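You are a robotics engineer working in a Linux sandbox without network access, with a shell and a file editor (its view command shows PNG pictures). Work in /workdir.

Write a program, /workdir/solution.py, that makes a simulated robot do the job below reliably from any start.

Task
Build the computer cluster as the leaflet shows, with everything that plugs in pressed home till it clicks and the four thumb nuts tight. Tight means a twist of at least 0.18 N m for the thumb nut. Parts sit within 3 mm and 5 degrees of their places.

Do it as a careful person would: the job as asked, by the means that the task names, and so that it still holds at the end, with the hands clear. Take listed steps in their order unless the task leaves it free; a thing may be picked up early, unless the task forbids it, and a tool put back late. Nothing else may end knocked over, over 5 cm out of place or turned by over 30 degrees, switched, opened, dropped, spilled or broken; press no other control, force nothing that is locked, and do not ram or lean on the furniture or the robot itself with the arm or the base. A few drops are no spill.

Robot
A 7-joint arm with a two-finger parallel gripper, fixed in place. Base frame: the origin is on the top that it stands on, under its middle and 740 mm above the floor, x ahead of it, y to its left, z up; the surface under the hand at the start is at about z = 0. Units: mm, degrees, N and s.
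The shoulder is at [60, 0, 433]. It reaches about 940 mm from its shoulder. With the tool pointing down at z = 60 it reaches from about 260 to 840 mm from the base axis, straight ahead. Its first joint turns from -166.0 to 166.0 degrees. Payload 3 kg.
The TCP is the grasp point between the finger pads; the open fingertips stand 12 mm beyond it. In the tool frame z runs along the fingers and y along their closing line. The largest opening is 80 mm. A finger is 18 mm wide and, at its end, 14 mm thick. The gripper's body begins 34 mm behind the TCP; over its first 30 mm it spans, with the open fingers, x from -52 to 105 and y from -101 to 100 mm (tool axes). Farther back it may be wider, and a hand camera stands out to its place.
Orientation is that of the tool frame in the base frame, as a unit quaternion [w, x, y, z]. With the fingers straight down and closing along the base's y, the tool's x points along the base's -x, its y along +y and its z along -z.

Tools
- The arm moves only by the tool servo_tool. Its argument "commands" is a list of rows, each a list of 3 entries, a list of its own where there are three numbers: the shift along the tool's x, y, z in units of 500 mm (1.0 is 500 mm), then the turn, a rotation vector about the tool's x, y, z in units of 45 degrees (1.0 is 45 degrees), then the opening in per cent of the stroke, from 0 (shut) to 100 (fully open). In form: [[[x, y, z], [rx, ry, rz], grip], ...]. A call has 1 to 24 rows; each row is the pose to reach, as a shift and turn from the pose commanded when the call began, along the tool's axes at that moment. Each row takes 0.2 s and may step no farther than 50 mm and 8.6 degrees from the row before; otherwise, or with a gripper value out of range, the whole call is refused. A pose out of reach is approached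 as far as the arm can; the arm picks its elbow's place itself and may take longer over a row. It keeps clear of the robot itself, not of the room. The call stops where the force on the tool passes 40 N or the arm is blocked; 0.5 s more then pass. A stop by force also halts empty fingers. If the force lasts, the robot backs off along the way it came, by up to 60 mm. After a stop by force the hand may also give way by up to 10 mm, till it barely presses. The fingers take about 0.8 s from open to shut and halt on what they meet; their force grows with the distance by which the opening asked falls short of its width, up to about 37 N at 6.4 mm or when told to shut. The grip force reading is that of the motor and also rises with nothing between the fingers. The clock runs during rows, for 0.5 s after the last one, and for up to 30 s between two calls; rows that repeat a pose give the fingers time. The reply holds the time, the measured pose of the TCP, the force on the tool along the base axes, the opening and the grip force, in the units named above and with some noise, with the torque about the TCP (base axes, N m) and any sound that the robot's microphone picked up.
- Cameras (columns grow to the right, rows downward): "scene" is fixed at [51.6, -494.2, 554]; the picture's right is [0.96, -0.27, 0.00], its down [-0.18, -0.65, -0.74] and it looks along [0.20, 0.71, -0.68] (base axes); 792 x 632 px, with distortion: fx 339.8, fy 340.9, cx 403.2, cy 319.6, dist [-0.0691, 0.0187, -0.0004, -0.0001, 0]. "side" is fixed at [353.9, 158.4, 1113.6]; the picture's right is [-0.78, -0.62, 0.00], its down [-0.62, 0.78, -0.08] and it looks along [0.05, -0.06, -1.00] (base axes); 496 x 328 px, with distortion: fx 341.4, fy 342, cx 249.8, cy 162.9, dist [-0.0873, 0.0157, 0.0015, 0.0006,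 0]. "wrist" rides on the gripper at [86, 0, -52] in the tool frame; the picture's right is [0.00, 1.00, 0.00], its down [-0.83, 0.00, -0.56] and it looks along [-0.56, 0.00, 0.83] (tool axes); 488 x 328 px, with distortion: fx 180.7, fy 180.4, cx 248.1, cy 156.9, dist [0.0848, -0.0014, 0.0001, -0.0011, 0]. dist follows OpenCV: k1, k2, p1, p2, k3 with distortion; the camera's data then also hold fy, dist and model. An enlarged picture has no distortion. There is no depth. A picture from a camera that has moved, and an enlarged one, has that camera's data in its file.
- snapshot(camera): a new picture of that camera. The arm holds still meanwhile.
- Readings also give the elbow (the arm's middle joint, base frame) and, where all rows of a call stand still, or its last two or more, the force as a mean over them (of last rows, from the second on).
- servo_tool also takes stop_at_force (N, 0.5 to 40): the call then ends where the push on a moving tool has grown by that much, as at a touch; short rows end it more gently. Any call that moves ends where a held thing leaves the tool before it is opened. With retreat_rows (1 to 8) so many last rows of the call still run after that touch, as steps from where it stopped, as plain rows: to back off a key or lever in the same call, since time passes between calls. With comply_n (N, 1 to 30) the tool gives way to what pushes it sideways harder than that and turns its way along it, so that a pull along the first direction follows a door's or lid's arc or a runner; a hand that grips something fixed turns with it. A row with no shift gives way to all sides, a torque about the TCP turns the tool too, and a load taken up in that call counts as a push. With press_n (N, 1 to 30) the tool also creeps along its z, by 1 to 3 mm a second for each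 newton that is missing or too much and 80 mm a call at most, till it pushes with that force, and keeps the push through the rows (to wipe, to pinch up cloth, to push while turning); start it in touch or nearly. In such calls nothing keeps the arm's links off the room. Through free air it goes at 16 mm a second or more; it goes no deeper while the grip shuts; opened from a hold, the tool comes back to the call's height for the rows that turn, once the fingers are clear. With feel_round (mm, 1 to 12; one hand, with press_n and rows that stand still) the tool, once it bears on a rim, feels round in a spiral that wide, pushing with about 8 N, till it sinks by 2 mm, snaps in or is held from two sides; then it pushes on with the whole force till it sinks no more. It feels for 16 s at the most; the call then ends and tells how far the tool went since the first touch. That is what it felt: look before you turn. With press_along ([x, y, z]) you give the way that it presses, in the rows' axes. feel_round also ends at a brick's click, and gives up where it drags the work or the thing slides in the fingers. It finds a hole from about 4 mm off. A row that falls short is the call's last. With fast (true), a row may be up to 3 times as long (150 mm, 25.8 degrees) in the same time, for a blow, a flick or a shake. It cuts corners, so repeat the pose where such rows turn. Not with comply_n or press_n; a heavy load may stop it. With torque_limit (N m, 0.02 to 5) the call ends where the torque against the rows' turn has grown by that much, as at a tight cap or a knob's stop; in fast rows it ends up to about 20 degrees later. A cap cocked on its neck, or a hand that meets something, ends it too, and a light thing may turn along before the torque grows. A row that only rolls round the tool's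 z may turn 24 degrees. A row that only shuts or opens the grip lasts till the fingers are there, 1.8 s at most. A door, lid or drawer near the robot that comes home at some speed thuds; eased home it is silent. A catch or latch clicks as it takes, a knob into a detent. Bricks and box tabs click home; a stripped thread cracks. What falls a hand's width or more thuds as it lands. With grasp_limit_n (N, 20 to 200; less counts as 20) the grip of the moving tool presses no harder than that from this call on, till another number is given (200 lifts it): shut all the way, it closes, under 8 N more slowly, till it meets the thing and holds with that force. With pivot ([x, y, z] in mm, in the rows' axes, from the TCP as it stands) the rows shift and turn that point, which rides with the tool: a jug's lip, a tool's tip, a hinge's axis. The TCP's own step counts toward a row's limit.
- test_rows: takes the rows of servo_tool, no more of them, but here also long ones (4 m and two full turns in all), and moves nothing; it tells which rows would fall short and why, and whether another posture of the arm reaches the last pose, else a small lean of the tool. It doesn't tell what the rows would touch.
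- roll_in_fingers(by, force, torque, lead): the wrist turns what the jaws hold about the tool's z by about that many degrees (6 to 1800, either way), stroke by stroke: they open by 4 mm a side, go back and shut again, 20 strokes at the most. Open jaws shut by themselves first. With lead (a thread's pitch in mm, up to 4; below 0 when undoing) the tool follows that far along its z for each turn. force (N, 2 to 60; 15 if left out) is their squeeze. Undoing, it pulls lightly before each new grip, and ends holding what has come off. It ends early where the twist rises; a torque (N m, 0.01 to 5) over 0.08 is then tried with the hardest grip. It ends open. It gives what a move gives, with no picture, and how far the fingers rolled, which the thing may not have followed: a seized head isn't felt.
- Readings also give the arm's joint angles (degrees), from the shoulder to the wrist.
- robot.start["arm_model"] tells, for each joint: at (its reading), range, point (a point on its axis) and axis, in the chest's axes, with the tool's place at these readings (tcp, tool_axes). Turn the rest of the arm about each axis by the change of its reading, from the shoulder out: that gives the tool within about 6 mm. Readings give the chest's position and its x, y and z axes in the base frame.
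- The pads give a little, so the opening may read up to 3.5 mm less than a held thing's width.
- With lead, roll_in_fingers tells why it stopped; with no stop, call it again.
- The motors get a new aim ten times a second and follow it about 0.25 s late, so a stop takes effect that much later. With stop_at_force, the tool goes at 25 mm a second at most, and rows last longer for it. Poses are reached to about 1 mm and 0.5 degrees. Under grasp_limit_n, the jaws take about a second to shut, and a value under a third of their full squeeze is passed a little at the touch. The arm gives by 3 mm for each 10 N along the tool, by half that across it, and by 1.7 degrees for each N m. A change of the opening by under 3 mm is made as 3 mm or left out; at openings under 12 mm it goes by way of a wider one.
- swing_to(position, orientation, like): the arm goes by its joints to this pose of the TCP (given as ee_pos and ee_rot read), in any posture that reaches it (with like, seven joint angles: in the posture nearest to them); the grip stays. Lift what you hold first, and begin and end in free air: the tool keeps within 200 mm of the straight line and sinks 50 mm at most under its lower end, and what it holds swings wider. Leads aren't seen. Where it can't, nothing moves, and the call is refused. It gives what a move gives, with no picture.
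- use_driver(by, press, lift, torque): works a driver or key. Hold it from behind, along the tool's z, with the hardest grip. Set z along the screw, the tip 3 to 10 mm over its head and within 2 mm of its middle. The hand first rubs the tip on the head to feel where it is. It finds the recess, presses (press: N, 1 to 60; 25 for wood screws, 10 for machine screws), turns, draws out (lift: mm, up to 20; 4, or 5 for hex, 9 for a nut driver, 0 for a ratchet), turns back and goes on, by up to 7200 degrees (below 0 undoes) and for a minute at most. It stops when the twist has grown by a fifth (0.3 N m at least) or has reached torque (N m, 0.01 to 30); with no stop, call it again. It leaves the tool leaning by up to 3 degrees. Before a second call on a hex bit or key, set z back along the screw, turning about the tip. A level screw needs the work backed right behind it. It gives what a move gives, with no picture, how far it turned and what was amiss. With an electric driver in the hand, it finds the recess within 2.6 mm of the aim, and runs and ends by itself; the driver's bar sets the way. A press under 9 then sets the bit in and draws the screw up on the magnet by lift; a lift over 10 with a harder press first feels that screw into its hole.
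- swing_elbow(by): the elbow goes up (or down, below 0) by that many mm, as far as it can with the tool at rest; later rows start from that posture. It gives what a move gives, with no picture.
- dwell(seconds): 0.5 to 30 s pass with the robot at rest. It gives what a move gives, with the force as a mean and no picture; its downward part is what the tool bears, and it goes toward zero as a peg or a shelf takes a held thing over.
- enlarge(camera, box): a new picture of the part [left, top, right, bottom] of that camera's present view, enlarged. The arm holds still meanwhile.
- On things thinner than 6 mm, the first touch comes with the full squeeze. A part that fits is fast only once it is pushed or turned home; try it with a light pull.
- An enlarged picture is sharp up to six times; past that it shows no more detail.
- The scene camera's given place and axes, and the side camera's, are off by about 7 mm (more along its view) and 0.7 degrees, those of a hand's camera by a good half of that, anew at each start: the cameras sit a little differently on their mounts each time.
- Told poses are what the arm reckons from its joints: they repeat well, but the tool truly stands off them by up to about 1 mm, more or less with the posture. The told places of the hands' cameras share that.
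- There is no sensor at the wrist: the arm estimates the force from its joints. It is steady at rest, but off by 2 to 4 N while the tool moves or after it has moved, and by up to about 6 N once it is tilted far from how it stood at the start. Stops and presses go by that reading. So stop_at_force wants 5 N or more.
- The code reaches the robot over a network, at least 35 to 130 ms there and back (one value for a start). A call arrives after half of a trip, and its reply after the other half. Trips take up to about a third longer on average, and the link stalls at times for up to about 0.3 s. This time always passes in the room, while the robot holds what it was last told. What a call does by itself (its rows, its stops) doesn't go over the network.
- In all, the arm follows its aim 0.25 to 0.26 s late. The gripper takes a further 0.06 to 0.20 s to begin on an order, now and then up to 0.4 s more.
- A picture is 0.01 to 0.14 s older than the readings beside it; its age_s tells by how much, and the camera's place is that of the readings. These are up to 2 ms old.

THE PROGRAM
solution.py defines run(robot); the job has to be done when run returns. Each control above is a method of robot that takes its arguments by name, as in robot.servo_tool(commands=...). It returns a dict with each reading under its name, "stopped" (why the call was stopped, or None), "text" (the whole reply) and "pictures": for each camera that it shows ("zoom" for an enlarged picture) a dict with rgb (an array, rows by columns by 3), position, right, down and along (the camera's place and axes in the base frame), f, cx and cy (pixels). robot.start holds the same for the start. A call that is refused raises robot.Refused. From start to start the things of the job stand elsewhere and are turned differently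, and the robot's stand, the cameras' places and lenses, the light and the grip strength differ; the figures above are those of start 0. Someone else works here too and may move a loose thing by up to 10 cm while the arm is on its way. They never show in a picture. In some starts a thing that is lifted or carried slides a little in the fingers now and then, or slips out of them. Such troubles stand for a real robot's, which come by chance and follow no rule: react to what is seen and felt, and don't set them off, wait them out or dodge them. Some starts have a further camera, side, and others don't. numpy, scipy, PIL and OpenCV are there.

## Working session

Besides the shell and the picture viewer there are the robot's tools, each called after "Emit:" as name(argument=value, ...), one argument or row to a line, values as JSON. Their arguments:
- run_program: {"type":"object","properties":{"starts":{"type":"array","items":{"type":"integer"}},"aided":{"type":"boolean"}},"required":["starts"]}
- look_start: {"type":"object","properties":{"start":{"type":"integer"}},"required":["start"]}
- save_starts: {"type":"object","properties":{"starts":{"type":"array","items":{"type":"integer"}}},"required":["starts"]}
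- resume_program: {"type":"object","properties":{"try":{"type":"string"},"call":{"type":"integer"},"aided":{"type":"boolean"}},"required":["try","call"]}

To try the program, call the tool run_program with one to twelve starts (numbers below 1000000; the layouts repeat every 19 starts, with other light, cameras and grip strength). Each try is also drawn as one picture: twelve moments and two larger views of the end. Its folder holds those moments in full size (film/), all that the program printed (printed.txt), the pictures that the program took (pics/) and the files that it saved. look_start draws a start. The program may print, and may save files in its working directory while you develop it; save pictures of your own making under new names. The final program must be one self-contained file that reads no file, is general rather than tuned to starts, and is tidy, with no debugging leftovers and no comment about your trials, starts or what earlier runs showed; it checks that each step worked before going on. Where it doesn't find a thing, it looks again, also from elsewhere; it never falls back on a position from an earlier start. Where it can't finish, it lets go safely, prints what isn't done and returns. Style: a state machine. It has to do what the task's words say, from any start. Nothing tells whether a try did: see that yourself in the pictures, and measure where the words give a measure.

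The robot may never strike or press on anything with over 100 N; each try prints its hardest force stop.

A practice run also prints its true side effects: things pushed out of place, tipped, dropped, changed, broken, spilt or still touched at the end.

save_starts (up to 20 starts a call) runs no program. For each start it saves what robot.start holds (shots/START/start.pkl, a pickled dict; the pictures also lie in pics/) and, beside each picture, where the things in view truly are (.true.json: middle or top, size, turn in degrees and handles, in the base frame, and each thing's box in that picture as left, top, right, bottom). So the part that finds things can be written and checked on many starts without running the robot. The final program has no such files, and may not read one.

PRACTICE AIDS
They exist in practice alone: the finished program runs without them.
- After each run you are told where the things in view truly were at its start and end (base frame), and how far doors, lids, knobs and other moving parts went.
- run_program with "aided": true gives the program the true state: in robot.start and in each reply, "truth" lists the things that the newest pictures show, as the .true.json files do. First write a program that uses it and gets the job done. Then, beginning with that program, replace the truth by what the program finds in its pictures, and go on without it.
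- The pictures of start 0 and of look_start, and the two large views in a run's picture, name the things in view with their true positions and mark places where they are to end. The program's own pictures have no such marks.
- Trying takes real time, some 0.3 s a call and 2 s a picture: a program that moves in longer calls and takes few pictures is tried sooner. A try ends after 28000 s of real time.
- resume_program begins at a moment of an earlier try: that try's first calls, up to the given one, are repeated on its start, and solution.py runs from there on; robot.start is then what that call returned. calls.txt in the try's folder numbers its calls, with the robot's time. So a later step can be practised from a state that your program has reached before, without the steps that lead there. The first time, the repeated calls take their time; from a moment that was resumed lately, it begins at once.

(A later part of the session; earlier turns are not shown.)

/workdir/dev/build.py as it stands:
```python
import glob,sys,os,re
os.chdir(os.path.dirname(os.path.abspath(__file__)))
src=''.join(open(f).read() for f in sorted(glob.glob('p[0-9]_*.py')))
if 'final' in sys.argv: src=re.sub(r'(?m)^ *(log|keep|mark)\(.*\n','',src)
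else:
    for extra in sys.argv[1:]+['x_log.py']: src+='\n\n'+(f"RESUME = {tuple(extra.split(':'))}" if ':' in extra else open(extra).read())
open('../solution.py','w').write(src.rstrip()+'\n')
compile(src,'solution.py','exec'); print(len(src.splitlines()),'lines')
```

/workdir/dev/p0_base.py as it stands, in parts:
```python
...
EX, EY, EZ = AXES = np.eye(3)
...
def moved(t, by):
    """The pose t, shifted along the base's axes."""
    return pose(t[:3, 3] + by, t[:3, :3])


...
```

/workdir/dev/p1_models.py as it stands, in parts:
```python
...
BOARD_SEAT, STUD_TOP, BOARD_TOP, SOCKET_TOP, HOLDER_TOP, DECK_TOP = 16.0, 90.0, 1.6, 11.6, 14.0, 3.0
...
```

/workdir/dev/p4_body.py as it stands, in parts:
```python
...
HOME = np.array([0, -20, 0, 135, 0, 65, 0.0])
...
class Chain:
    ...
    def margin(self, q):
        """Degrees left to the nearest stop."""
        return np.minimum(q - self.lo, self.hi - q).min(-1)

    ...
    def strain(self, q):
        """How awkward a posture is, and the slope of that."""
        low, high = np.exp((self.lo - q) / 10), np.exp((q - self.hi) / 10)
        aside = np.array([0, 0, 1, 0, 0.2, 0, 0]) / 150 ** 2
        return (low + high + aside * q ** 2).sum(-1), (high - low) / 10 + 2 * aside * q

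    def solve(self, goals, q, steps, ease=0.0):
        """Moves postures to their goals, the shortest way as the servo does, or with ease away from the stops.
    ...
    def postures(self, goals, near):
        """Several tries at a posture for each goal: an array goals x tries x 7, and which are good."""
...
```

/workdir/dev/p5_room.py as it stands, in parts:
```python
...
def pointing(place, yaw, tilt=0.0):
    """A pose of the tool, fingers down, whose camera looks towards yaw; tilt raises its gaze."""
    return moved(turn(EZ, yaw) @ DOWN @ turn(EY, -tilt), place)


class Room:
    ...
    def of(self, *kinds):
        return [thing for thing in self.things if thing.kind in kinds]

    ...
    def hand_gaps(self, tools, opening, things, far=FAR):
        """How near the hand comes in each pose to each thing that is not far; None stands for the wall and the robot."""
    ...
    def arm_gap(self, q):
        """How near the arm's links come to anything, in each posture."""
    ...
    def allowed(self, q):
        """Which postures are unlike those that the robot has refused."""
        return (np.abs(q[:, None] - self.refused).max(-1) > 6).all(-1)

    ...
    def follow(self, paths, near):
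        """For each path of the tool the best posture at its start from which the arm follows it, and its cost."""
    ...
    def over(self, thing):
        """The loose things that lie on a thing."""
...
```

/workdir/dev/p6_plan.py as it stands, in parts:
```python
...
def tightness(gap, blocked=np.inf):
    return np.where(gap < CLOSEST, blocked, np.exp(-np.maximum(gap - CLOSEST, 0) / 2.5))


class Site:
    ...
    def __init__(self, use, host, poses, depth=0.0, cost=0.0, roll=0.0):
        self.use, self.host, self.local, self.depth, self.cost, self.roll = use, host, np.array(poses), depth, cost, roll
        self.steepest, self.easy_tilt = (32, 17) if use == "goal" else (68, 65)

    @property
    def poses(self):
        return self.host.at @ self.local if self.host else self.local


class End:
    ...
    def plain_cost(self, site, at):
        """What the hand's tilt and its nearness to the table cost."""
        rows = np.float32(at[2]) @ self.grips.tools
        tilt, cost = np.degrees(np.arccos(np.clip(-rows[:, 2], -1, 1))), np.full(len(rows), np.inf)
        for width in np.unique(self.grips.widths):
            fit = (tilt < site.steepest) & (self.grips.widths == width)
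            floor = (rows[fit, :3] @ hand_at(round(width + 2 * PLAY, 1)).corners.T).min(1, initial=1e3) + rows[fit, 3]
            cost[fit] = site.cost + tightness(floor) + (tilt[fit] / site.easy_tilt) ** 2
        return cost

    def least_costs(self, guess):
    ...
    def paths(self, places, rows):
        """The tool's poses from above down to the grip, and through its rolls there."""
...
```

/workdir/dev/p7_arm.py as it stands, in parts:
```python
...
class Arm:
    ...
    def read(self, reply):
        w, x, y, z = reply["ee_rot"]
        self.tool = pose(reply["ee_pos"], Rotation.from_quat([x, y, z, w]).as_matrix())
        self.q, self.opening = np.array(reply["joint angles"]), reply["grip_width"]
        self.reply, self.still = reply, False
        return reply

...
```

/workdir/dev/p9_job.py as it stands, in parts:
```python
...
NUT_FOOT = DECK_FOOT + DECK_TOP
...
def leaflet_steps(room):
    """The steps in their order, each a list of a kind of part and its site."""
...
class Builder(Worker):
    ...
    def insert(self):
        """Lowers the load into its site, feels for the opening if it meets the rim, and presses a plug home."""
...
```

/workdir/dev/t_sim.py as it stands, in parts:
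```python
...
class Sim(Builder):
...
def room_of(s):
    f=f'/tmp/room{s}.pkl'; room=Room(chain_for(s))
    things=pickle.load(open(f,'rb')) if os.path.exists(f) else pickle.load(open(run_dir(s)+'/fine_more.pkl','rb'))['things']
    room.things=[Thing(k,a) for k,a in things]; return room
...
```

```bash
cd /workdir/dev; python3 - <<'E'
s=open('p6_plan.py').read()
s=s.replace('''        self.steepest, self.easy_tilt = (32, 17) if use == "goal" else (68, 65)
''','''        self.steepest, self.easy_tilt = (4, 17) if roll else (32, 17) if use == "goal" else (68, 65)
''')
s=s.replace('''        """What the hand's tilt and its nearness to the table cost."""''','''        """What the hand's tilt, its nearness to the table and, where it rolls, its being off the axis cost."""''')
s=s.replace('''            cost[fit] = site.cost + tightness(floor) + (tilt[fit] / site.easy_tilt) ** 2
        return cost
''','''            cost[fit] = site.cost + tightness(floor) + (tilt[fit] / site.easy_tilt) ** 2
        return cost + site.roll / 10 * np.linalg.norm(self.grips.tools[:, :2, 3], axis=1)
''')
open('p6_plan.py','w').write(s)
E
cat t_sim.py; cat p5_room.py
```

```text
from devlib import *
class Sim(Builder):
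    def __init__(self, room):
        self.room, self.chain, self.q, self.absent, self.lost = room, room.chain, HOME, [], []
        self.steps, self.calibrated, self.troubles, self.surveys, self.searches = [], True, 0, 9, 9
    def missing(self): return Counter()
def simulate(room,name,verbose):
    b=Sim(room); n=0; T0=time.process_time()
    for t in room.things: t.score=max(t.score,.7)
    while n<70:
        t0=time.process_time(); state=b.choose()
        if state is None: break
        if state.__name__=='inspect': b.thing.doubt=0; continue
        if state.__name__=='uncover':
            left=b.open_sites()[0]; print(name,'STUCK',[k for k,_ in left],[t.middle.round() for t in room.of(*dict(left)) if t.loose]); b.steps=[[x for x in s if x not in left] for s in b.steps]; continue
        t,m=b.thing,b.move; a,c=m.stops; t.at=a.at; t1=time.process_time()
        r1=room.route(b.q,a.q,m.width+7,None); r2=room.route(a.q,c.q,m.width,(t,m.grip)); b.q=c.q; n+=1
        hs=r2 and lowest(room.chain.tool(np.array(r2))@inverse(m.grip),t.model.corners).round().astype(int).tolist()
        line=f"{name} {t.kind} {describe(m._replace(cost=m.cost-c.site.cost))} {r1 and len(r1)} {hs} {t1-t0:.0f}+{time.process_time()-t1:.0f}s"
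        if verbose or r1 is None or r2 is None or m.cost-c.site.cost>{'fuse':7,'drive':5}.get(t.kind,4) or (c.site.use=='table' and t.moves) or max(hs)>200: print(line,flush=True)
        t.at=c.at@shift(z=-DROP*(c.site.use=='holder')); t.site=c.site if c.site.use!='table' else None; t.moves+=c.site.use=='table'
    print(name,'moves',n,'staged',sum(t.moves for t in room.things),f'{time.process_time()-T0:.0f}s')
def room_of(s):
    f=f'/tmp/room{s}.pkl'; room=Room(chain_for(s))
    things=pickle.load(open(f,'rb')) if os.path.exists(f) else pickle.load(open(run_dir(s)+'/fine_more.pkl','rb'))['things']
    room.things=[Thing(k,a) for k,a in things]; return room
if __name__=='__main__':
    for s in map(int,sys.argv[2:]): simulate(room_of(s),s,sys.argv[1]=='v')
# ----------------------------------------------------------------------------- room to move

FAR = 30.0
COLUMN = 100.0  # the robot keeps its hand this far from its first axis
TABLE, WALL = (1250.0, 750.0), 230.0  # the leaflet stands in the table's middle, this far from the wall
DOWN = pose(axes=np.diag([-1.0, 1.0, -1.0]))


def pointing(place, yaw, tilt=0.0):
    """A pose of the tool, fingers down, whose camera looks towards yaw; tilt raises its gaze."""
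    return moved(turn(EZ, yaw) @ DOWN @ turn(EY, -tilt), place)


class Room:
    """The things round the robot, and the room that they leave it."""

    def __init__(self, chain):
        self.chain, self.things, self.refused = chain, [Thing("stand", UPRIGHT)], np.zeros((0, 7))

    def of(self, *kinds):
        return [thing for thing in self.things if thing.kind in kinds]

    def but(self, *skipped):
        return [thing for thing in self.things if thing not in skipped]

    def near(self, thing, gap):
        """The other things that come within some gap of a thing."""
        return [other for other in self.but(thing) if other.distance(carry(thing.at, thing.model.shell[::5])).min() < gap]

    def uppermost(self, host):
        """The last plate that was built onto a host, or the host itself."""
        plates = [plate for kind in ("deck", "board") for plate in self.of(kind) if plate.site and plate.root is host.root]
        return (plates + [host])[0]

    def shift(self, thing, at):
        """Gives a thing a new pose; what it carries or is built into goes along."""
        change = at @ inverse(thing.at)
        for other in self.things:
            if other is thing or other.root is thing.root and not (thing.site and thing.loose):
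                other.at = change @ other.at

    @property
    def table(self):
        """The table's frame: from the middle of the leaflet's lower edge, y towards the wall."""
        at = self.of("leaflet")[0].at
        return flat(*at[:2, 3], 0, heading(at[:, 0]))

    def on_table(self, points):
        return carry(inverse(self.table), points) if self.of("leaflet") else 0 * points

    def wall_gap(self, points):
        return WALL - self.on_table(points)[..., 1]

    def places(self, step, margin=0):
        """Places all over the part of the table that the arm can reach."""
        places = lattice(np.arange(-50, 1000, step), np.arange(-900, 900, step), [0.0])
        x, y, _ = self.on_table(places).T
        reach = np.linalg.norm((places - self.chain.shoulder)[:, :2], axis=1)
        inside = np.minimum(TABLE[0] / 2 - np.abs(x), TABLE[1] / 2 - np.abs(y - WALL + TABLE[1] / 2))
        return places[(inside > margin) & (reach < 900) & (reach > 90)]

    def hand_gaps(self, tools, opening, things, far=FAR):
        """How near the hand comes in each pose to each thing that is not far; None stands for the wall and the robot."""
        hand, backs = hand_at(round(opening, 1)), inverse(tools)
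        corners = carry(tools, hand.corners)
        balls = hand.distance(carry(backs, np.vstack([self.chain.trunk] + [thing.middle for thing in things]))).T
        trunk = balls[:Chain.TRUNK] - self.chain.radii[:Chain.TRUNK, None]
        column = np.linalg.norm((corners - self.chain.shoulder)[..., :2], axis=-1) - COLUMN
        gaps = {None: np.minimum(np.minimum(self.wall_gap(corners), column).min(1), trunk.min(0)).clip(None, FAR)}
        lo, hi = corners.min(1) - far, corners.max(1) + far
        for thing, distances in zip(things, balls[Chain.TRUNK:]):
            rows = distances < thing.model.radius + far
            if rows.any():
                points = carry(thing.at, thing.model.shell)
                rows &= ((points.max(0) > lo) & (points.min(0) < hi)).all(1)
            if rows.any():
                points = points[((points > lo[rows].min(0)) & (points < hi[rows].max(0))).all(1)]
                gaps[thing] = np.full(len(tools), FAR)
                gaps[thing][rows] = np.minimum(hand.distance(carry(backs[rows], points)).min(1, initial=FAR),
                                               thing.distance(corners[rows]).min(1))
        return gaps

    def load_gaps(self, model, poses, things, far=FAR):
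        """The same for a thing in the hand."""
        points = carry(poses, model.shell[::1 + len(model.shell) // 400])
        lo, hi = points.min(1) - far, points.max(1) + far
        gaps = {None: self.wall_gap(points).min(1).clip(None, FAR)}
        for thing in things:
            rows = ((thing.corners.max(0) > lo) & (thing.corners.min(0) < hi)).all(1)
            if rows.any():
                gaps[thing] = np.full(len(poses), FAR)
                gaps[thing][rows] = thing.distance(points[rows]).min(1).clip(None, FAR)
        return gaps

    def arm_gap(self, q):
        """How near the arm's links come to anything, in each posture."""
        balls, radii = self.chain.balls(q)[:, Chain.TRUNK:], self.chain.radii[Chain.TRUNK:]
        gap = np.minimum(balls[..., 2], self.wall_gap(balls))
        for thing in self.of("stand", "leaflet", "base"):
            gap = np.minimum(gap, thing.distance(balls))
        trunk = np.linalg.norm(balls[:, 3:, None] - self.chain.trunk, axis=-1) - self.chain.radii[:Chain.TRUNK]
        gap[:, 3:] = np.minimum(gap[:, 3:], trunk.min(-1))
        return (gap - radii).min(1)

    def allowed(self, q):
        """Which postures are unlike those that the robot has refused."""
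        return (np.abs(q[:, None] - self.refused).max(-1) > 6).all(-1)

    def air(self, tools, opening, load):
        """The room all round the hand and its load (a thing and the tool's pose in its frame), in each pose."""
        things = self.but(load and load[0])
        gaps = [*self.hand_gaps(tools, opening, things).values(), lowest(tools, hand_at(round(opening, 1)).corners)]
        if load:
            model, poses = load[0].model, tools @ inverse(load[1])
            gaps += [*self.load_gaps(model, poses, things).values(), lowest(poses, model.corners)]
        return np.min(gaps, axis=0)

    def swing_is_free(self, a, b, opening, load):
        """Whether the arm can go straight by its joints from one posture to another."""
        q = np.linspace(a, b, 9)
        corners = carry(self.chain.tool(q), hand_at(STROKE).corners)
        length = np.linalg.norm(np.diff(corners, axis=0), axis=2).max(1).sum()
        q = np.linspace(a, b, 3 + int(length / 25))
        air = np.minimum(self.air(self.chain.tool(q), opening, load), self.arm_gap(q) + 10)
        way = np.linspace(0, length, len(q))
        return (air >= np.minimum(np.minimum(air[0] + 0.1 * way, air[-1] + 0.1 * way[::-1]) - 4, 25)).all()

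    def refuges(self, q):
        """Postures like this one, ever farther out in the free air."""
        tool = self.chain.tool(q)
        out = unit((tool[:3, 3] - self.chain.shoulder) * [1, 1, 0])
        goals = [moved(tool, 35 * EZ), moved(tool, 80 * EZ), moved(tool, 70 * out)]
        goals += [self.midway(tool, z) for z in (tool[2, 3] + 10, 200, 340)]
        return [*self.bent(q, goals), *self.chain.eased([q - [0, 22, 0, 0, 0, 0, 0], np.r_[heading(out), HOME[1:6], q[6]]])]

    def midway(self, tool, height):
        """The tool's pose, moved to some height and to a handy distance from the robot."""
        out = (tool[:3, 3] - self.chain.shoulder) * [1, 1, 0]
        return moved(tool, unit(out) * np.clip(np.linalg.norm(out), 380, 560) - out + (height - tool[2, 3]) * EZ)

    def bent(self, q, goals):
        return self.chain.eased(self.chain.solve(np.array(goals), np.tile(q, (len(goals), 1)), 15)[0])

    def route(self, a, b, opening, load):
        """The postures by way of which the arm gets from a to b, or None. A load is kept low."""
        @lru_cache(maxsize=None)
        def free(i, k):
            return self.swing_is_free(stops[i], stops[k], opening, load)

        low = self.chain.tool(np.array([a, b]))[:, 2, 3].min()
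        between = [stop for q in np.linspace(a, b, 5)[1:-1]
                   for stop in self.bent(q, [self.midway(self.chain.tool(q), low + rise) for rise in (10, 60)])]
        stops = np.array(self.refuges(a) + between + self.refuges(b))
        stops = np.array([a, *stops[self.allowed(stops)], b])
        heights = lowest(self.chain.tool(stops) @ inverse(load[1]), load[0].model.corners).clip(0) if load else 0 * stops[:, 0]
        lengths = np.linalg.norm((stops[:, None] - stops) * [1, 1, 1, 1, 0.5, 0.5, 0.2], axis=-1)
        lengths = 20 + lengths * (1 + ((heights[:, None] + heights) / 140) ** 2)
        while True:
            onward, way = dijkstra(lengths, indices=len(stops) - 1, return_predecessors=True)[1], [0]
            while onward[way[-1]] >= 0:
                way.append(onward[way[-1]])
            edges = list(zip(way, way[1:]))
            blocked = next((edge for edge in edges if not free(*edge)), None)
            if not blocked:
                return [q for i, k in edges for q in self.chain.legs(stops[i], stops[k])] if edges else None
            lengths[blocked] = lengths[blocked[::-1]] = 0

    def follow(self, paths, near):
        """For each path of the tool the best posture at its start from which the arm follows it, and its cost."""
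        paths = np.array(paths)
        q, good = self.chain.postures(paths[:, -1], near)
        shape, q, good = good.shape, q.reshape(-1, 7), good.ravel()
        strain = self.chain.strain(q)[0]
        for k in range(paths.shape[1] - 1, -1, -1):
            q, there = self.chain.solve(np.repeat(paths[:, k], shape[1], 0), q, 4)
            good &= there & (self.chain.margin(q) > 3) & (self.arm_gap(q) > 5)
        cost = np.where(good & self.allowed(q), strain + self.chain.strain(q)[0] + np.abs(q - near).max(1) / 200, np.inf).reshape(shape)
        return q.reshape(*shape, 7)[np.arange(len(paths)), cost.argmin(1)], cost.min(1)

    def over(self, thing):
        """The loose things that lie on a thing."""
        back, found = inverse(thing.at), []
        for other in self.but(thing):
            if other.loose and thing.distance(other.middle) < other.model.radius + 20:
                points = carry(other.at, other.model.shell)
                points = points[thing.distance(points) > 1]
                above = [thing.model.hides(carry(back, points + aside), carry(back, thing.middle - 1e5 * EZ))
                         for aside in 1.5 * lattice([-1, 1], [-1, 1], [0])]
                found += [other] * int(np.all(above, axis=0).sum() > 2)
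        return found

    def hidden(self, points, eye, things=()):
        """Which points the leaflet, the stand, the robot's trunk or some more things hide from an eye."""
        sight = unit(eye - points)[:, None]
        way = self.chain.trunk - points[:, None]
        behind = (np.linalg.norm(np.cross(way, sight), axis=-1) < self.chain.radii[:Chain.TRUNK]) & ((way * sight).sum(-1) > 0)
        behind = behind.any(1)
        for thing in [*self.of("stand", "leaflet"), *things]:
            back = inverse(thing.at)
            behind |= thing.model.hides(carry(back, points), carry(back, eye))
        return behind
```

```bash
cd /workdir/dev; python3 build.py; (timeout 500 python3 t_sim.py q 9 2>&1 | tail -20); cat lg.sh
```

```text
2165 lines
9 red 4.6 w44 tcp[18  0 34] -> holder 50° [512. 297.   3.] -40° [429. 302.  17.] 5 [80, 64] 1+1s
9 blue 4.5 w44 tcp[18  0 34] -> holder 50° [242. 431.   4.] -40° [429. 302.  17.] 2 [64] 0+0s
9 drive 7.0 w29 tcp[16  0 22] -> holder -25° [372. 197.   5.] 65° [365. 399.  17.] 2 [98, 45, 64] 0+0s
9 fuse 8.6 w18 tcp[-13   0  15] -> holder 50° [  97. -527.    3.] -40° [429. 350.  17.] 2 [241, 437, 64] 0+3s
9 power 5.4 w38 tcp[12  0 29] -> holder 40° [ 583. -311.   10.] -50° [ 422. -326.   16.] 5 [49, 41, 99, 64] 0+0s
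9 nut 2.8 w25 tcp[ 0  0 17] -> goal -1° [ 543. -203.   -0.] 0° [334. -50.  80.] 3 [266, 177, 140] 0+1s
9 nut 1.4 w25 tcp[ 0  0 19] -> table 0° [ 225. -450.    0.] 0° [ 225. -450.    0.] [] [] 0+0s
9 nut 1.4 w25 tcp[ 0  0 19] -> table 0° [ 225. -450.    0.] 0° [ 225. -450.    0.] [] [] 0+0s
9 nut 1.4 w25 tcp[ 0  0 19] -> table 0° [225. 450.   0.] 0° [225. 450.   0.] [] [] 1+0s
9 nut 1.4 w25 tcp[ 0  0 19] -> table 0° [225. 450.   0.] 0° [225. 450.   0.] [] [] 1+0s
9 nut 1.4 w25 tcp[ 0  0 19] -> table 0° [ 100. -475.    0.] 0° [ 100. -475.    0.] [] [] 1+0s
9 nut 1.4 w25 tcp[ 0  0 19] -> table 0° [ 100. -475.    0.] 0° [ 100. -475.    0.] [] [] 1+0s
9 STUCK ['nut', 'nut', 'nut'] [array([ 225., -450.,    8.]), array([225., 450.,   8.]), array([ 100., -475.,    8.])]
9 moves 41 staged 14 38s
#!/bin/bash
# lg.sh run from to [width]: compact log
python3 - "$@" <<'P'
import sys,re
run=sys.argv[1]; a=int(sys.argv[2]) if len(sys.argv)>2 else 0; b=int(sys.argv[3]) if len(sys.argv)>3 else 10**6; w=int(sys.argv[4]) if len(sys.argv)>4 else 170
call=0; out=[]
for l in open(f'/workdir/runs/{run}/log.txt'):
    l=l.rstrip(); m=re.match(r'== (\w+) call (\d+) t (\d+)',l)
    if m:
        call=int(m[2]); l=f'={m[1]} {call}'
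        if m[1] in('choose','inspect'): continue
    l=re.sub(r"'stopped': .stopped in row (\d+): the force on the tool changed by as \w*.",r'touch\1',l); l=re.sub(r'\s+',' ',l).replace('[ ','[').replace(' ]',']').replace('servo_tool ','')
    if l.startswith('rolled'): l='rolled'+l[l.rindex('['):]
    l=l.replace("{'by': 1800, 'force': 15, 'torque': 0.25, 'lead': 1.0}",''); l=re.sub(r"\{touch(\d+).*?\}",r'touch\1',l)
    if re.search(r"\} \{'stops so far': '[^']*'\} ",l): continue
    if a<=call<=b: out.append(l[:w])
print('\n'.join(out).replace('\n=',' ='))
P
```

```bash
cd /workdir/dev; cat p4_body.py; cat > /tmp/t1.py <<'E'
import sys; sys.path.insert(0,'/workdir/dev')
from t_sim import *
room=room_of(9); b=Sim(room)
steps=leaflet_steps(room)
base,=room.of('base')
room.things=[t for t in room.things if t.kind in('base','stand','leaflet')]
print(room.chain.shoulder, base.at[:3,3])
for k,site in steps[-1]:
    print('stud',site.poses[0][:3,3].round())
    for yaw in range(0,360,30):
        tool=pointing(site.poses[0][:3,3]+19*EZ,yaw)
        q,c=room.follow([[tool]],HOME)
        g=room.hand_gaps(tool[None],32,[],12)[None]
        q2,c2=room.follow([[moved(tool,60*EZ),tool]],HOME)
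        print(yaw,round(g[0]),round(c[0],1),round(c2[0],1),end=' | ')
    print()
E
python3 /tmp/t1.py
```

```text
# ----------------------------------------------------------------------------- the robot's body

class Hull:
    """A convex piece of the hand."""

    def __init__(self, corners):
        self.corners = np.array(corners, float)
        planes = np.unique(ConvexHull(self.corners).equations.round(4), axis=0)
        self.normals, self.offsets = planes[:, :3].T, planes[:, 3]

    def distance(self, points):
        return (self.normals.T @ points.reshape(-1, 3).T + self.offsets[:, None]).max(0).reshape(points.shape[:-1])

    def hides(self, points, eye, margin):
        start = points @ self.normals + self.offsets - margin
        fall = start - (eye @ self.normals + self.offsets - margin)
        cross = start / np.where(np.abs(fall) < 1e-6, 1e-6, fall)
        return np.where(fall > 0, cross, 0).max(-1).clip(0) < np.where(fall > 0, 1, cross).min(-1).clip(None, 1)


def prism(outline, half_width):
    """A piece of the hand from its outline in the tool's x and z."""
    return Hull([(x, y, z) for x, z in outline for y in (-half_width, half_width)])


FINGERTIP, PALM, STROKE = 12.0, -34.0, 80.0
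HOME = np.array([0, -20, 0, 135, 0, 65, 0.0])
HAND_BODY = [prism([(-18, -33), (18, -33), (-25, -44), (25, -44), (-33, -104), (33, -104)], 103),
             prism([(-54, -44), (-20, -44), (-54, -104), (-20, -104)], 19),
             prism([(72, -59), (94, -46), (113, -70), (92, -85)], 17),
             prism([(20, -68), (20, -90), (90, -62), (90, -85)], 17)]


class Hand:
    """The hand in the tool's frame, at one opening."""

    def __init__(self, opening):
        outline = [(9, 0, FINGERTIP), (9, 13.5, FINGERTIP), (9, 13.5, -5.5), (10.5, 0, PALM), (10.5, 25, -23), (10.5, 25, PALM)]
        self.fingers = [Hull([(end * x, side * (opening / 2 + y), z) for x, y, z in outline for end in (-1, 1)])
                        for side in (-1, 1)]
        self.pieces = self.fingers + HAND_BODY
        self.corners = np.vstack([piece.corners for piece in self.pieces])

    def distance(self, points):
        return np.min([piece.distance(points) for piece in self.pieces], axis=0)

    def hides(self, points, eye, margin=0.8):
        return np.any([piece.hides(points, eye, margin) for piece in self.fingers + HAND_BODY[:1]], axis=0)


@lru_cache(maxsize=None)
def hand_at(opening):
    return Hand(opening)


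class Chain:
    """The arm's kinematics. Its methods take many postures at once."""

    # link, joint whose point it is measured from with the arm stretched, offset, radius
    BALLS = [(0, 1, (-15, 0, -300), 100), (0, 1, (0, 0, -190), 72), (0, 1, (0, 0, -100), 82), (0, 1, (0, 0, 0), 110),
             (2, 3, (0, -45, 0), 66), (2, 3, (0, 45, 0), 66), (3, 3, (-82, 0, 90), 64), (4, 4, (0, 0, -200), 60),
             (4, 4, (0, 65, -110), 55), (4, 4, (0, 70, 0), 64), (5, 4, (0, 0, 0), 57), (5, 4, (-88, 0, -10), 55),
             (6, 4, (-88, 0, 70), 50), (6, 4, (-40, 0, 80), 42)]
    TRUNK = 4

    def __init__(self, start):
        model = start["arm_model"]
        chest = pose(start["chest position"], np.array(start["chest axes"]).T)
        self.lo, self.hi = np.array(model["range"]).T
        self.points, self.axes = carry(chest, model["point"]), unit(np.array(model["axis"]) @ chest[:3, :3].T)
        back = self.links(-np.array([model["at"]]))[0]
        self.points = np.array([carry(t, point) for t, point in zip(back, self.points)])
        self.axes = np.einsum("jab,jb->ja", back[:, :3, :3], self.axes)
        self.tip = back[-1] @ chest @ pose(model["tcp"], Rotation.from_matrix(np.array(model["tool_axes"]).T).as_matrix())
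        self.shoulder = self.points[1]
        self.ball_links = [link for link, *_ in self.BALLS]
        self.ball_places = np.array([np.r_[self.points[joint] + offset, 1] for _, joint, offset, _ in self.BALLS])
        self.radii = np.array([radius for *_, radius in self.BALLS], float)
        self.trunk = self.ball_places[:self.TRUNK, :3]

    def links(self, q):
        cross = np.cross(AXES, self.axes[:, None])
        a = np.radians(q)[..., None, None]
        spin = AXES + np.sin(a) * cross + (1 - np.cos(a)) * (cross @ cross)
        links = np.zeros(q.shape + (4, 4))
        links[..., :3, :3], links[..., 3, 3] = spin, 1
        links[..., :3, 3] = self.points - np.einsum("njab,jb->nja", spin, self.points)
        for k in range(1, 7):
            links[:, k] = links[:, k - 1] @ links[:, k]
        return links

    def tool(self, q):
        return self.links(np.atleast_2d(q))[:, -1].reshape(np.shape(q)[:-1] + (4, 4)) @ self.tip

    def balls(self, q):
        return np.einsum("nkab,kb->nka", self.links(q)[:, self.ball_links], self.ball_places)[..., :3]

    def margin(self, q):
        """Degrees left to the nearest stop."""
        return np.minimum(q - self.lo, self.hi - q).min(-1)

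    def eased(self, q):
        """The postures, drawn back from the stops."""
        return np.clip(q, self.lo + 4, self.hi - 4)

    def strain(self, q):
        """How awkward a posture is, and the slope of that."""
        low, high = np.exp((self.lo - q) / 10), np.exp((q - self.hi) / 10)
        aside = np.array([0, 0, 1, 0, 0.2, 0, 0]) / 150 ** 2
        return (low + high + aside * q ** 2).sum(-1), (high - low) / 10 + 2 * aside * q

    def solve(self, goals, q, steps, ease=0.0):
        """Moves postures to their goals, the shortest way as the servo does, or with ease away from the stops.

        Gives the postures and which of them got there.
        """
        for step in range(steps + 1):
            links = self.links(q)
            tool = links[:, -1] @ self.tip
            swivel = Rotation.from_matrix(goals[..., :3, :3] @ tool[:, :3, :3].transpose(0, 2, 1)).as_rotvec()
            error = np.c_[goals[..., :3, 3] - tool[:, :3, 3], 300 * swivel]
            if step == steps:
                return q, np.linalg.norm(error, axis=1) < 1.5
            axes = np.einsum("njab,jb->nja", links[..., :3, :3], self.axes)
            points = np.einsum("njab,jb->nja", links[..., :3, :3], self.points) + links[..., :3, 3]
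            slope = np.concatenate([np.cross(axes, tool[:, None, :3, 3] - points), 300 * axes], 2) * np.radians(1)
            drift = np.clip(-ease * self.strain(q)[1], -6, 6) * (step < steps - 4)
            gram = slope.transpose(0, 2, 1) @ slope + 0.01 * np.eye(6)
            rest = error - np.einsum("nj,nja->na", drift, slope)
            change = drift + (slope @ np.linalg.solve(gram, rest[..., None]))[..., 0]
            change *= np.minimum(1, 25 / np.abs(change).max(1, keepdims=True).clip(1e-9))
            q = np.clip(q + change, self.lo, self.hi)

    def legs(self, a, b):
        """Postures that split a swing into parts in which the tool stays near the straight line."""
        places = self.tool(np.linspace(a, b, 9))[:, :3, 3]
        stray = np.linalg.norm(places - np.linspace(places[0], places[-1], 9), axis=1).max()
        if stray > 100 or places[:, 2].min() < min(places[0, 2], places[-1, 2]) - 30 or np.abs(a - b)[:6].max() > 80:
            return self.legs(a, (a + b) / 2) + self.legs((a + b) / 2, b)
        return [b] if np.abs(a - b).max() > 0.05 else []

    def postures(self, goals, near):
        """Several tries at a posture for each goal: an array goals x tries x 7, and which are good."""
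        goals = np.array(goals)
        seeds = np.array([near] + [(0, 25, side * 40 * flip, 140, side * (20 + 120 * flip), 25 - 40 * flip, 0)
                                   for side in (-1, 1) for flip in (0, 1)], float)
        q = np.tile(seeds, (len(goals), 1, 1))
        q[:, 1:, 0] = heading((goals[:, :3, 3] - self.shoulder).T)[:, None] - 0.6 * seeds[1:, 2]
        goals, q = np.repeat(goals, len(seeds), 0), q.reshape(-1, 7)
        for _ in range(3):
            own = self.tool(q)[:, :3, :3].transpose(0, 2, 1) @ goals[:, :3, :3]
            roll = np.degrees(np.arctan2(own[:, 1, 0] - own[:, 0, 1], own[:, 0, 0] + own[:, 1, 1]))
            middle = (self.lo[6] + self.hi[6]) / 2
            q[:, 6] = np.clip((q[:, 6] + roll - middle + 180) % 360 - 180 + middle, self.lo[6], self.hi[6])
            q, there = self.solve(goals, q, 10, ease=200)
        return q.reshape(-1, len(seeds), 7), (there & (self.margin(q) > 3)).reshape(-1, len(seeds))


[ 60.    0.2 433. ] [283.51  50.98  -0.6 ]
stud [334. -50.  80.]
0 30 1.3 1.7 | 30 30 1.3 1.7 | 60 30 1.3 1.7 | 90 30 1.3 1.7 | 120 30 1.3 1.7 | 150 30 1.3 1.7 | 180 30 1.3 1.7 | 210 30 1.3 1.7 | 240 30 1.3 1.7 | 270 30 1.3 1.7 | 300 30 1.3 1.7 | 330 30 1.3 1.7 | 
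stud [232. -50.  80.]
0 -33 2.1 inf | 30 -5 2.1 inf | 60 -29 2.1 inf | 90 -29 2.1 inf | 120 -2 2.1 2.6 | 150 22 2.1 inf | 180 22 2.1 inf | 210 -5 2.1 inf | 240 -29 2.1 inf | 270 -29 2.1 inf | 300 -2 2.1 2.8 | 330 -34 2.1 inf | 
stud [335. 152.  80.]
0 30 1.3 1.4 | 30 30 1.3 1.4 | 60 30 1.3 1.4 | 90 30 1.3 1.4 | 120 30 1.3 1.6 | 150 30 1.4 1.7 | 180 30 1.4 1.8 | 210 30 1.4 1.8 | 240 30 1.2 1.8 | 270 30 1.3 1.8 | 300 30 1.3 1.6 | 330 30 1.3 1.4 | 
stud [233. 152.  80.]
0 30 1.5 1.8 | 30 17 1.5 1.8 | 60 11 1.5 1.8 | 90 27 1.5 1.8 | 120 24 1.5 1.8 | 150 22 1.5 1.8 | 180 30 1.5 1.8 | 210 30 1.5 1.8 | 240 30 1.5 1.8 | 270 27 1.5 1.8 | 300 24 1.5 1.8 | 330 22 1.5 1.8 | 
```

```bash
cd /workdir/dev; cat > /tmp/t1.py <<'E'
import sys; sys.path.insert(0,'/workdir/dev')
from t_sim import *
room=room_of(9); b=Sim(room)
steps=leaflet_steps(room)
base,=room.of('base')
room.things=[t for t in room.things if t.kind in('base','stand','leaflet')]
print(room.chain.lo,room.chain.hi,STUD_TOP,NUT_FOOT)
k,site=steps[-1][1]
for h in (0,15,30,45,60,80):
    tool=pointing(site.poses[0][:3,3]+(19+h)*EZ,165)
    q,good=room.chain.postures([tool],HOME)
    print(h)
    for x,g in zip(q[0],good[0]): 
        if g: print('  ',x.round(),round(room.chain.margin(x),1),room.arm_gap(x[None]).round(1))
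E
python3 /tmp/t1.py; grep -h "joint angles" /workdir/runs/020/replies.txt | sed -n '5p;40p' | cut -c1-700
```

```text
[-164.  -99. -164.    6. -164.  -33. -209.] [164.  99. 164. 174. 164. 179. 119.] 90.0 80.6
0
   [ -47.   22.   11.  164. -143.    7.  -58.] 10.2 [42.7]
   [ 14.  22. -11. 164. 143.   7.  55.] 10.2 [42.6]
15
   [ -43.   18.    8.  165. -141.    4.  -59.] 8.8 [40.8]
   [ 10.  18.  -8. 165. 142.   4.  57.] 8.8 [40.8]
30
   [ -36.   14.    1.  167. -139.    0.  -61.] 7.4 [33.9]
   [  4.  14.  -1. 167. 139.   0.  59.] 7.4 [33.8]
45
   [ -21.   10.  -14.  168. -135.   -3.  -65.] 5.8 [23.8]
   [-11.  10.  14. 168. 136.  -3.  62.] 5.9 [27.7]
60
   [   8.    8.  -41.  168. -140.   -8.  -57.] 6.4 [22.7]
   [-40.   8.  40. 168. 140.  -8.  54.] 6.4 [22.6]
80
   [  41.    7.  -69.  166. -152.  -13.  -40.] 8.0 [17.6]
   [-74.   7.  69. 166. 152. -13.  38.] 8.0 [17.6]grep: /workdir/runs/020/replies.txt: No such file or directory
```

```bash
cd /workdir/dev; python3 - <<'E'
s=open('p5_room.py').read()
old=s[s.index('        q, good = self.chain.postures(paths[:, -1], near)'):s.index('    def over(self')]
new='''        starts, good = self.chain.postures(paths[:, 0], near)
        shape, q, good = good.shape, starts.reshape(-1, 7), good.ravel()
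        cost = self.chain.strain(q)[0] + np.abs(q - near).max(1) / 200
        good &= self.allowed(q)
        for k in range(paths.shape[1]):
            q, there = self.chain.solve(np.repeat(paths[:, k], shape[1], 0), q, 4)
            good &= there & (self.chain.margin(q) > 3) & (self.arm_gap(q) > 5)
        cost = np.where(good, cost + self.chain.strain(q)[0], np.inf).reshape(shape)
        return starts[np.arange(len(paths)), cost.argmin(1)], cost.min(1)

'''
s=s.replace(old,new)
open('p5_room.py','w').write(s)
E
(timeout 550 python3 t_sim.py q 9 0 1 2 3 4 5 6 7 8 > /tmp/simA.txt 2>&1 &) ; timeout 550 python3 t_sim.py q 10 11 12 13 14 15 16 17 18 > /tmp/simB.txt 2>&1; sleep 20; cat /tmp/simA.txt /tmp/simB.txt | cut -c1-130
```

```text
9 red 4.6 w44 tcp[18  0 34] -> holder 50° [512. 297.   3.] -40° [429. 302.  17.] 5 [99, 39, 83, 64] 1+3s
9 blue 4.6 w44 tcp[18  0 34] -> holder 50° [242. 431.   4.] -40° [429. 302.  17.] 2 [33, 64] 0+0s
9 drive 5.0 w29 tcp[11  0 27] -> holder 50° [ 61. 535.   5.] -40° [364. 255.  17.] 4 [95, 40, 64] 0+0s
9 drive 7.1 w29 tcp[16  0 22] -> holder -25° [372. 197.   5.] 65° [365. 399.  17.] 3 [98, 45, 64] 1+0s
9 fuse 8.6 w18 tcp[-13   0  15] -> holder 50° [  97. -527.    3.] -40° [429. 350.  17.] 2 [130, 245, 437, 64] 0+6s
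9 power 5.5 w38 tcp[12  0 29] -> holder 40° [ 583. -311.   10.] -50° [ 422. -326.   16.] 5 [49, 41, 99, 64] 0+1s
9 nut 2.8 w25 tcp[ 0  0 17] -> goal -1° [ 543. -203.   -0.] 0° [334. -50.  80.] 3 [267, 183, 140] 0+1s
9 nut 1.4 w25 tcp[ 0  0 19] -> table 0° [ 225. -450.    0.] 0° [ 225. -450.    0.] [] [] 1+0s
9 nut 1.4 w25 tcp[ 0  0 19] -> table 0° [ 225. -450.    0.] 0° [ 225. -450.    0.] [] [] 1+0s
9 nut 19.1 w25 tcp[-5  0 23] -> goal 0° [ 225. -450.    0.] 0° [232. -50.  80.] 1 [50, 57, 139] 0+0s
9 moves 38 staged 8 41s
0 STUCK ['red', 'yellow', 'blue', 'purple'] []
0 STUCK ['drive', 'drive', 'drive', 'drive'] []
0 STUCK ['fuse'] []
0 STUCK ['power'] []
0 STUCK ['spacer', 'spacer', 'spacer', 'spacer'] []
0 STUCK ['nut', 'nut', 'nut', 'nut'] []
0 moves 2 staged 0 1s
1 red 1.1 w36 tcp[16  0 18] -> table 0° [ 89. 486.   4.] 0° [ 89. 486.   4.] 1 [] 1+0s
1 red 0.9 w36 tcp[16  0 18] -> table 0° [ 89. 486.   4.] 0° [ 89. 486.   4.] 1 [] 1+0s
1 red 4.7 w44 tcp[17  0 34] -> holder 50° [ 89. 486.   4.] -40° [428. 354.  16.] 2 [80, 57] 0+0s
1 yellow 1.6 w16 tcp[ 4 -4 35] -> goal 0° [428. 402.  14.] 0° [304. 182.  27.] 2 [67, 64, 203, 77] 0+1s
1 blue 4.7 w44 tcp[17  0 34] -> holder 50° [ 89. 486.   4.] -40° [428. 354.  16.] 2 [80, 57] 0+0s
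1 drive 4.7 w29 tcp[-13   0  29] -> holder -30° [199. 574.   5.] 60° [ 422. -226.   16.] 5 [59, 111, 207, 324, 431, 36, 63, 53] 0+
1 STUCK ['drive'] []
1 fuse 7.9 w18 tcp[14  0  7] -> table 38° [369.   0.   3.] 40° [228. 451.   3.] 5 [84, 58, 107, 60, 50] 1+1s
1 fuse 7.3 w18 tcp[14  0 11] -> holder -35° [228. 451.   3.] 55° [ 368. -226.   16.] 2 [104, 54, 102, 68, 74, 64] 0+2s
1 STUCK ['spacer'] []
1 nut 1.8 w25 tcp[ 0  0 19] -> table 0° [ 225. -300.    0.] 0° [ 225. -300.    0.] 1 [] 1+0s
1 nut 1.8 w25 tcp[ 0  0 19] -> table 0° [ 225. -300.    0.] 0° [ 225. -300.    0.] [] [] 1+0s
1 nut 17.9 w25 tcp[-5  0 17] -> goal 0° [ 225. -300.    0.] 0° [231.  49.  80.] 1 [50, 79, 102, 120, 140] 0+0s
1 moves 36 staged 9 36s
2 STUCK ['red', 'yellow', 'blue', 'purple'] []
2 STUCK ['drive', 'drive', 'drive', 'drive'] []
2 STUCK ['fuse'] []
2 STUCK ['power'] []
2 STUCK ['spacer', 'spacer', 'spacer', 'spacer'] []
2 STUCK ['deck'] [array([582., 176.,  12.])]
2 STUCK ['nut', 'nut', 'nut', 'nut'] []
2 moves 1 staged 0 1s
3 STUCK ['board'] [array([167., 629.,   5.])]
3 STUCK ['red', 'yellow', 'blue', 'purple'] []
3 STUCK ['drive', 'drive', 'drive', 'drive'] []
3 STUCK ['fuse'] []
3 STUCK ['power'] []
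3 STUCK ['spacer', 'spacer', 'spacer', 'spacer'] []
3 STUCK ['deck'] [array([335., 535.,  12.])]
3 STUCK ['nut', 'nut', 'nut', 'nut'] []
3 moves 0 staged 0 6s
4 red 5.1 w44 tcp[18  0 27] -> holder 50° [384. 771.   3.] -40° [428. 650.  16.] 2 [92, 178, 84, 37, 64] 1+2s
4 yellow 4.5 w44 tcp[18  0 34] -> holder 50° [215. 708.   4.] -40° [429. 554.  16.] 2 [91, 32, 83, 64] 1+1s
4 blue 4.5 w44 tcp[18  0 34] -> holder 50° [215. 708.   4.] -40° [428. 698.  16.] 2 [80, 64] 1+0s
4 STUCK ['purple'] [array([530., 674.,   8.])]
4 drive 1.4 w29 tcp[12  0 15] -> table 0° [ 87. 484.   5.] 0° [ 87. 484.   5.] 1 [] 0+0s
4 drive 1.9 w29 tcp[12  0 15] -> table 0° [ 87. 484.   5.] 0° [ 87. 484.   5.] 1 [] 0+0s
4 STUCK ['drive'] [array([ 75., 475.,   5.])]
4 fuse 8.8 w18 tcp[-14   0  13] -> holder 50° [ 347. -134.    2.] -40° [368. -27.  16.] 3 [52, 50, 52, 62] 1+1s
4 moves 33 staged 7 54s
5 STUCK ['red', 'yellow', 'blue', 'purple'] []
5 STUCK ['drive', 'drive', 'drive', 'drive'] []
5 STUCK ['fuse'] []
5 STUCK ['power'] []
5 STUCK ['spacer', 'spacer', 'spacer', 'spacer'] []
5 STUCK ['deck'] [array([576., 179.,  12.])]
5 STUCK ['nut', 'nut', 'nut', 'nut'] []
5 moves 1 staged 0 2s
6 STUCK ['red', 'yellow', 'blue', 'purple'] []
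6 STUCK ['drive', 'drive', 'drive', 'drive'] []
6 STUCK ['fuse'] []
6 STUCK ['power'] []
6 STUCK ['spacer', 'spacer', 'spacer', 'spacer'] []
6 STUCK ['deck'] [array([ 563., -111.,   12.])]
6 STUCK ['nut', 'nut', 'nut', 'nut'] []
6 moves 1 staged 0 1s
7 STUCK ['red', 'yellow', 'blue', 'purple'] []
7 STUCK ['drive', 'drive', 'drive', 'drive'] []
7 STUCK ['fuse'] []
7 STUCK ['power'] []
7 STUCK ['spacer', 'spacer', 'spacer', 'spacer'] []
7 STUCK ['deck'] [array([ 496., -351.,   12.])]
7 STUCK ['nut', 'nut', 'nut', 'nut'] []
7 moves 1 staged 0 1s
8 STUCK ['red', 'yellow', 'blue', 'purple'] []
8 STUCK ['drive', 'drive', 'drive', 'drive'] []
8 STUCK ['fuse'] []
8 STUCK ['power'] []
8 STUCK ['spacer', 'spacer', 'spacer', 'spacer'] []
8 STUCK ['deck'] [array([ 653., -163.,   11.])]
8 STUCK ['nut', 'nut', 'nut', 'nut'] []
8 moves 1 staged 0 1s
10 drive 5.1 w42 tcp[11  2 15] -> table -13° [182. 251.   6.] -10° [  64. -535.    5.] 2 [130, 109, 60, 60, 50] 1+2s
10 yellow 4.4 w36 tcp[23  0 18] -> table 13° [449. 214.   7.] 0° [165. 484.   4.] 3 [50] 2+0s
10 yellow 4.0 w44 tcp[19  0 26] -> holder -35° [165. 484.   4.] 55° [444. 238.  14.] 2 [84, 51] 0+0s
10 purple 4.3 w44 tcp[18  0 27] -> holder 50° [165. 484.   4.] -40° [444. 334.  14.] 2 [36, 62] 1+0s
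10 drive 3.6 w29 tcp[11  0 19] -> holder -30° [  64. -535.    5.] 60° [380. 334.  14.] 3 [99, 44, 315, 62] 0+4s
10 fuse 8.0 w18 tcp[-13   0  12] -> holder 50° [ 273. -503.    3.] -40° [ 368. -327.   15.] 2 [52, 51, 73, 63] 0+0s
10 power 3.5 w38 tcp[11  0 20] -> holder 50° [235. 454.  10.] -40° [ 422. -327.   15.] 2 [44, 431, 45, 63] 0+4s
10 nut 1.4 w25 tcp[ 0  0 19] -> table 0° [ 225. -450.    0.] 0° [ 225. -450.    0.] [] [] 1+0s
10 nut 11.3 w25 tcp[-2  0 20] -> goal 0° [ 225. -450.    0.] 0° [231. -52.  79.] 1 [52, 57, 138] 0+0s
10 nut 2.2 w25 tcp[ 0  0 17] -> goal -2° [ 565. -322.   -0.] 0° [333. 150.  79.] 3 [59, 447, 281, 56, 138] 0+3s
10 moves 38 staged 8 50s
11 red 4.0 w44 tcp[17  0 36] -> holder -23° [368. 665.   4.] 65° [428. 598.  16.] 1 [31, 50] 1+0s
11 yellow 4.7 w44 tcp[17  0 34] -> holder 50° [215. 658.   4.] -40° [429. 454.  16.] 2 [79, 57] 0+0s
11 purple 4.3 w44 tcp[17  0 27] -> holder 50° [215. 658.   4.] -40° [428. 598.  16.] 2 [46, 39, 40, 64] 1+0s
11 drive 1.6 w29 tcp[12  0 15] -> table 0° [ 76. 390.   5.] 0° [112. 484.   5.] 2 [50] 1+0s
11 fuse 9.0 w18 tcp[-13   0  15] -> holder 48° [393. 204.   3.] -40° [ 369. -126.   17.] 3 [49, 102, 114, 144, 64] 1+4s
11 nut 4.8 w25 tcp[ 6  0 21] -> table -35° [ 406. -162.   12.] 55° [ 300. -275.    0.] 3 [48, 50] 0+0s
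11 STUCK ['nut'] []
11 moves 38 staged 9 49s
12 purple 4.4 w44 tcp[18  0 34] -> holder 50° [165. 484.   4.] -40° [402. 373.  16.] 2 [40, 32, 63] 0+0s
12 STUCK ['fuse'] [array([ 609., -211.,    2.])]
12 spacer 2.8 w15 tcp[ 4  0 52] -> goal -0° [ 355. -184.    4.] 0° [232. 150.  17.] 1 [125, 208, 300, 279, 205, 132] 1+2s
12 nut 2.2 w25 tcp[ 0  0 17] -> goal -1° [ 622. -291.    1.] 0° [334. -52.  80.] 3 [61, 183, 252, 246, 139] 0+1s
12 nut 7.5 w25 tcp[-1  0 17] -> goal 0° [ 225. -450.    0.] 0° [232. -52.  80.] 1 [51, 57, 139] 0+0s
12 moves 32 staged 4 33s
13 STUCK ['red', 'yellow', 'blue', 'purple'] []
13 STUCK ['drive', 'drive', 'drive', 'drive'] []
13 STUCK ['fuse'] []
13 STUCK ['power'] []
13 STUCK ['spacer', 'spacer', 'spacer', 'spacer'] []
13 STUCK ['nut', 'nut', 'nut', 'nut'] []
13 moves 2 staged 0 1s
14 board 4.2 w13 tcp[-32   4  17] -> goal 5° [ 87. 293.  -0.] 5° [284.  50.  15.] 2 [49, 56, 107, 139] 0+0s
14 yellow 4.5 w44 tcp[20  0 18] -> holder -25° [502. 322.   4.] 65° [430. 349.  16.] 4 [49, 92, 64] 0+1s
14 blue 4.4 w44 tcp[18  0 27] -> holder 50° [114. 485.   4.] -40° [430. 349.  16.] 2 [36, 85, 64] 1+0s
14 drive 3.4 w29 tcp[11  0 25] -> holder -24° [365. 524.   5.] 65° [ 422. -327.   16.] 3 [130, 49, 323, 231, 309, 63] 0+4s
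14 drive 3.9 w29 tcp[12  0 25] -> holder -24° [251. 460.   6.] 65° [ 422. -327.   16.] 3 [50, 321, 191, 169, 63] 0+4s
14 drive 3.5 w29 tcp[11  0 19] -> holder -30° [239. 455.   5.] 60° [ 422. -327.   16.] 2 [50, 44, 437, 45, 63] 0+4s
14 fuse 7.9 w18 tcp[-13   0  12] -> holder 50° [ 349. -503.    3.] -40° [ 368. -327.   16.] 2 [52, 63] 0+0s
14 fuse 6.8 w18 tcp[-13   0  13] -> table -40° [ 368. -327.   13.] 50° [228. 451.   3.] 1 [438, 52, 56, 50] 1+4s
14 fuse 7.6 w18 tcp[-13   0  12] -> holder 50° [228. 451.   3.] -40° [ 368. -327.   16.] 1 [52, 53, 440, 63] 1+3s
14 fuse 6.7 w18 tcp[-13   0  13] -> table -40° [ 368. -327.   13.] 50° [228. 451.   3.] 1 [438, 52, 50, 50] 1+2s
14 fuse 7.6 w18 tcp[-13   0  12] -> holder 50° [228. 451.   3.] -40° [ 368. -327.   16.] 1 [52, 53, 440, 63] 0+2s
14 power 4.9 w38 tcp[16  0 13] -> holder 56° [ 399. -117.   14.] -35° [ 422. -327.   16.] 4 [153, 63] 0+1s
14 nut 1.5 w25 tcp[ 0  0 19] -> table 0° [ 225. -450.    0.] 0° [ 225. -450.    0.] 1 [] 0+0s
14 nut 11.7 w25 tcp[-2  0 20] -> goal 0° [ 225. -450.    0.] 0° [232. -50.  80.] 1 [52, 57, 139] 0+0s
14 moves 41 staged 9 65s
15 red 4.7 w44 tcp[18  0 34] -> holder 50° [567. 320.   4.] -40° [657. 122.  17.] 2 [37, 99, 64] 0+0s
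15 blue 5.6 w44 tcp[22  0  4] -> table -19° [631.   8.   3.] -20° [567. 320.   4.] 2 [50] 2+0s
15 purple 4.8 w44 tcp[17  0 27] -> holder 50° [567. 320.   4.] -40° [691. 156.  17.] 2 [47, 39, 40, 64] 1+0s
15 drive 3.6 w29 tcp[11  0 19] -> holder -30° [590. 575.   5.] 60° [ 211. -329.   16.] 2 [50, 257, 437, 64] 0+5s
15 drive 3.6 w29 tcp[11  0 19] -> holder -30° [415. 349.   5.] 60° [ 211. -329.   16.] 2 [51, 98, 265, 437, 44, 64] 0+6s
15 drive 3.8 w29 tcp[12  0 22] -> holder -25° [830. 301.   5.] 65° [ 211. -329.   16.] 3 [60, 50, 322, 198, 144, 64] 0+4s
15 fuse 7.4 w18 tcp[14  0 11] -> holder -35° [428. 324.   3.] 55° [ 172. -292.   16.] 2 [104, 52, 105, 64] 0+2s
15 power 2.6 w38 tcp[12  0 16] -> holder -35° [410. 349.  10.] 55° [ 211. -329.   16.] 2 [183, 47, 97, 261, 434, 49, 64] 0+7s
15 nut 1.7 w25 tcp[ 0  0 17] -> goal 0° [ 100. -475.    0.] 0° [484.  83.  80.] 1 [183, 246, 314, 140] 0+2s
15 moves 40 staged 10 77s
16 STUCK ['red', 'yellow', 'blue', 'purple'] []
16 STUCK ['drive', 'drive', 'drive', 'drive'] []
16 STUCK ['fuse'] []
16 STUCK ['power'] []
16 STUCK ['spacer', 'spacer', 'spacer', 'spacer'] []
16 STUCK ['nut', 'nut', 'nut', 'nut'] []
16 moves 2 staged 0 3s
Traceback (most recent call last):
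  File "/workdir/dev/t_sim.py", line 28, in <module>
    for s in map(int,sys.argv[2:]): simulate(room_of(s),s,sys.argv[1]=='v')
                                             ~~~~~~~^^^
  File "/workdir/dev/t_sim.py", line 25, in room_of
    things=pickle.load(open(f,'rb')) if os.path.exists(f) else pickle.load(open(run_dir(s)+'/fine_more.pkl','rb'))['things']
                                                                                ~~~~~~~^^^
  File "/workdir/dev/devlib.py", line 30, in run_dir
    def run_dir(s): return sorted(d for d in glob.glob(f'/workdir/runs/0*_start{s}') if os.path.exists(d+'/fine.pkl'))[-1]
                           ~~~~~~~~~~~~~~~~~~~~~~~~~~~~~~~~~~~~~~~~~~~~~~~~~~~~~~~~~~~~~~~~~~~~~~~~~~~~~~~~~~~~~~~~~~~^^^^
IndexError: list index out of range
```

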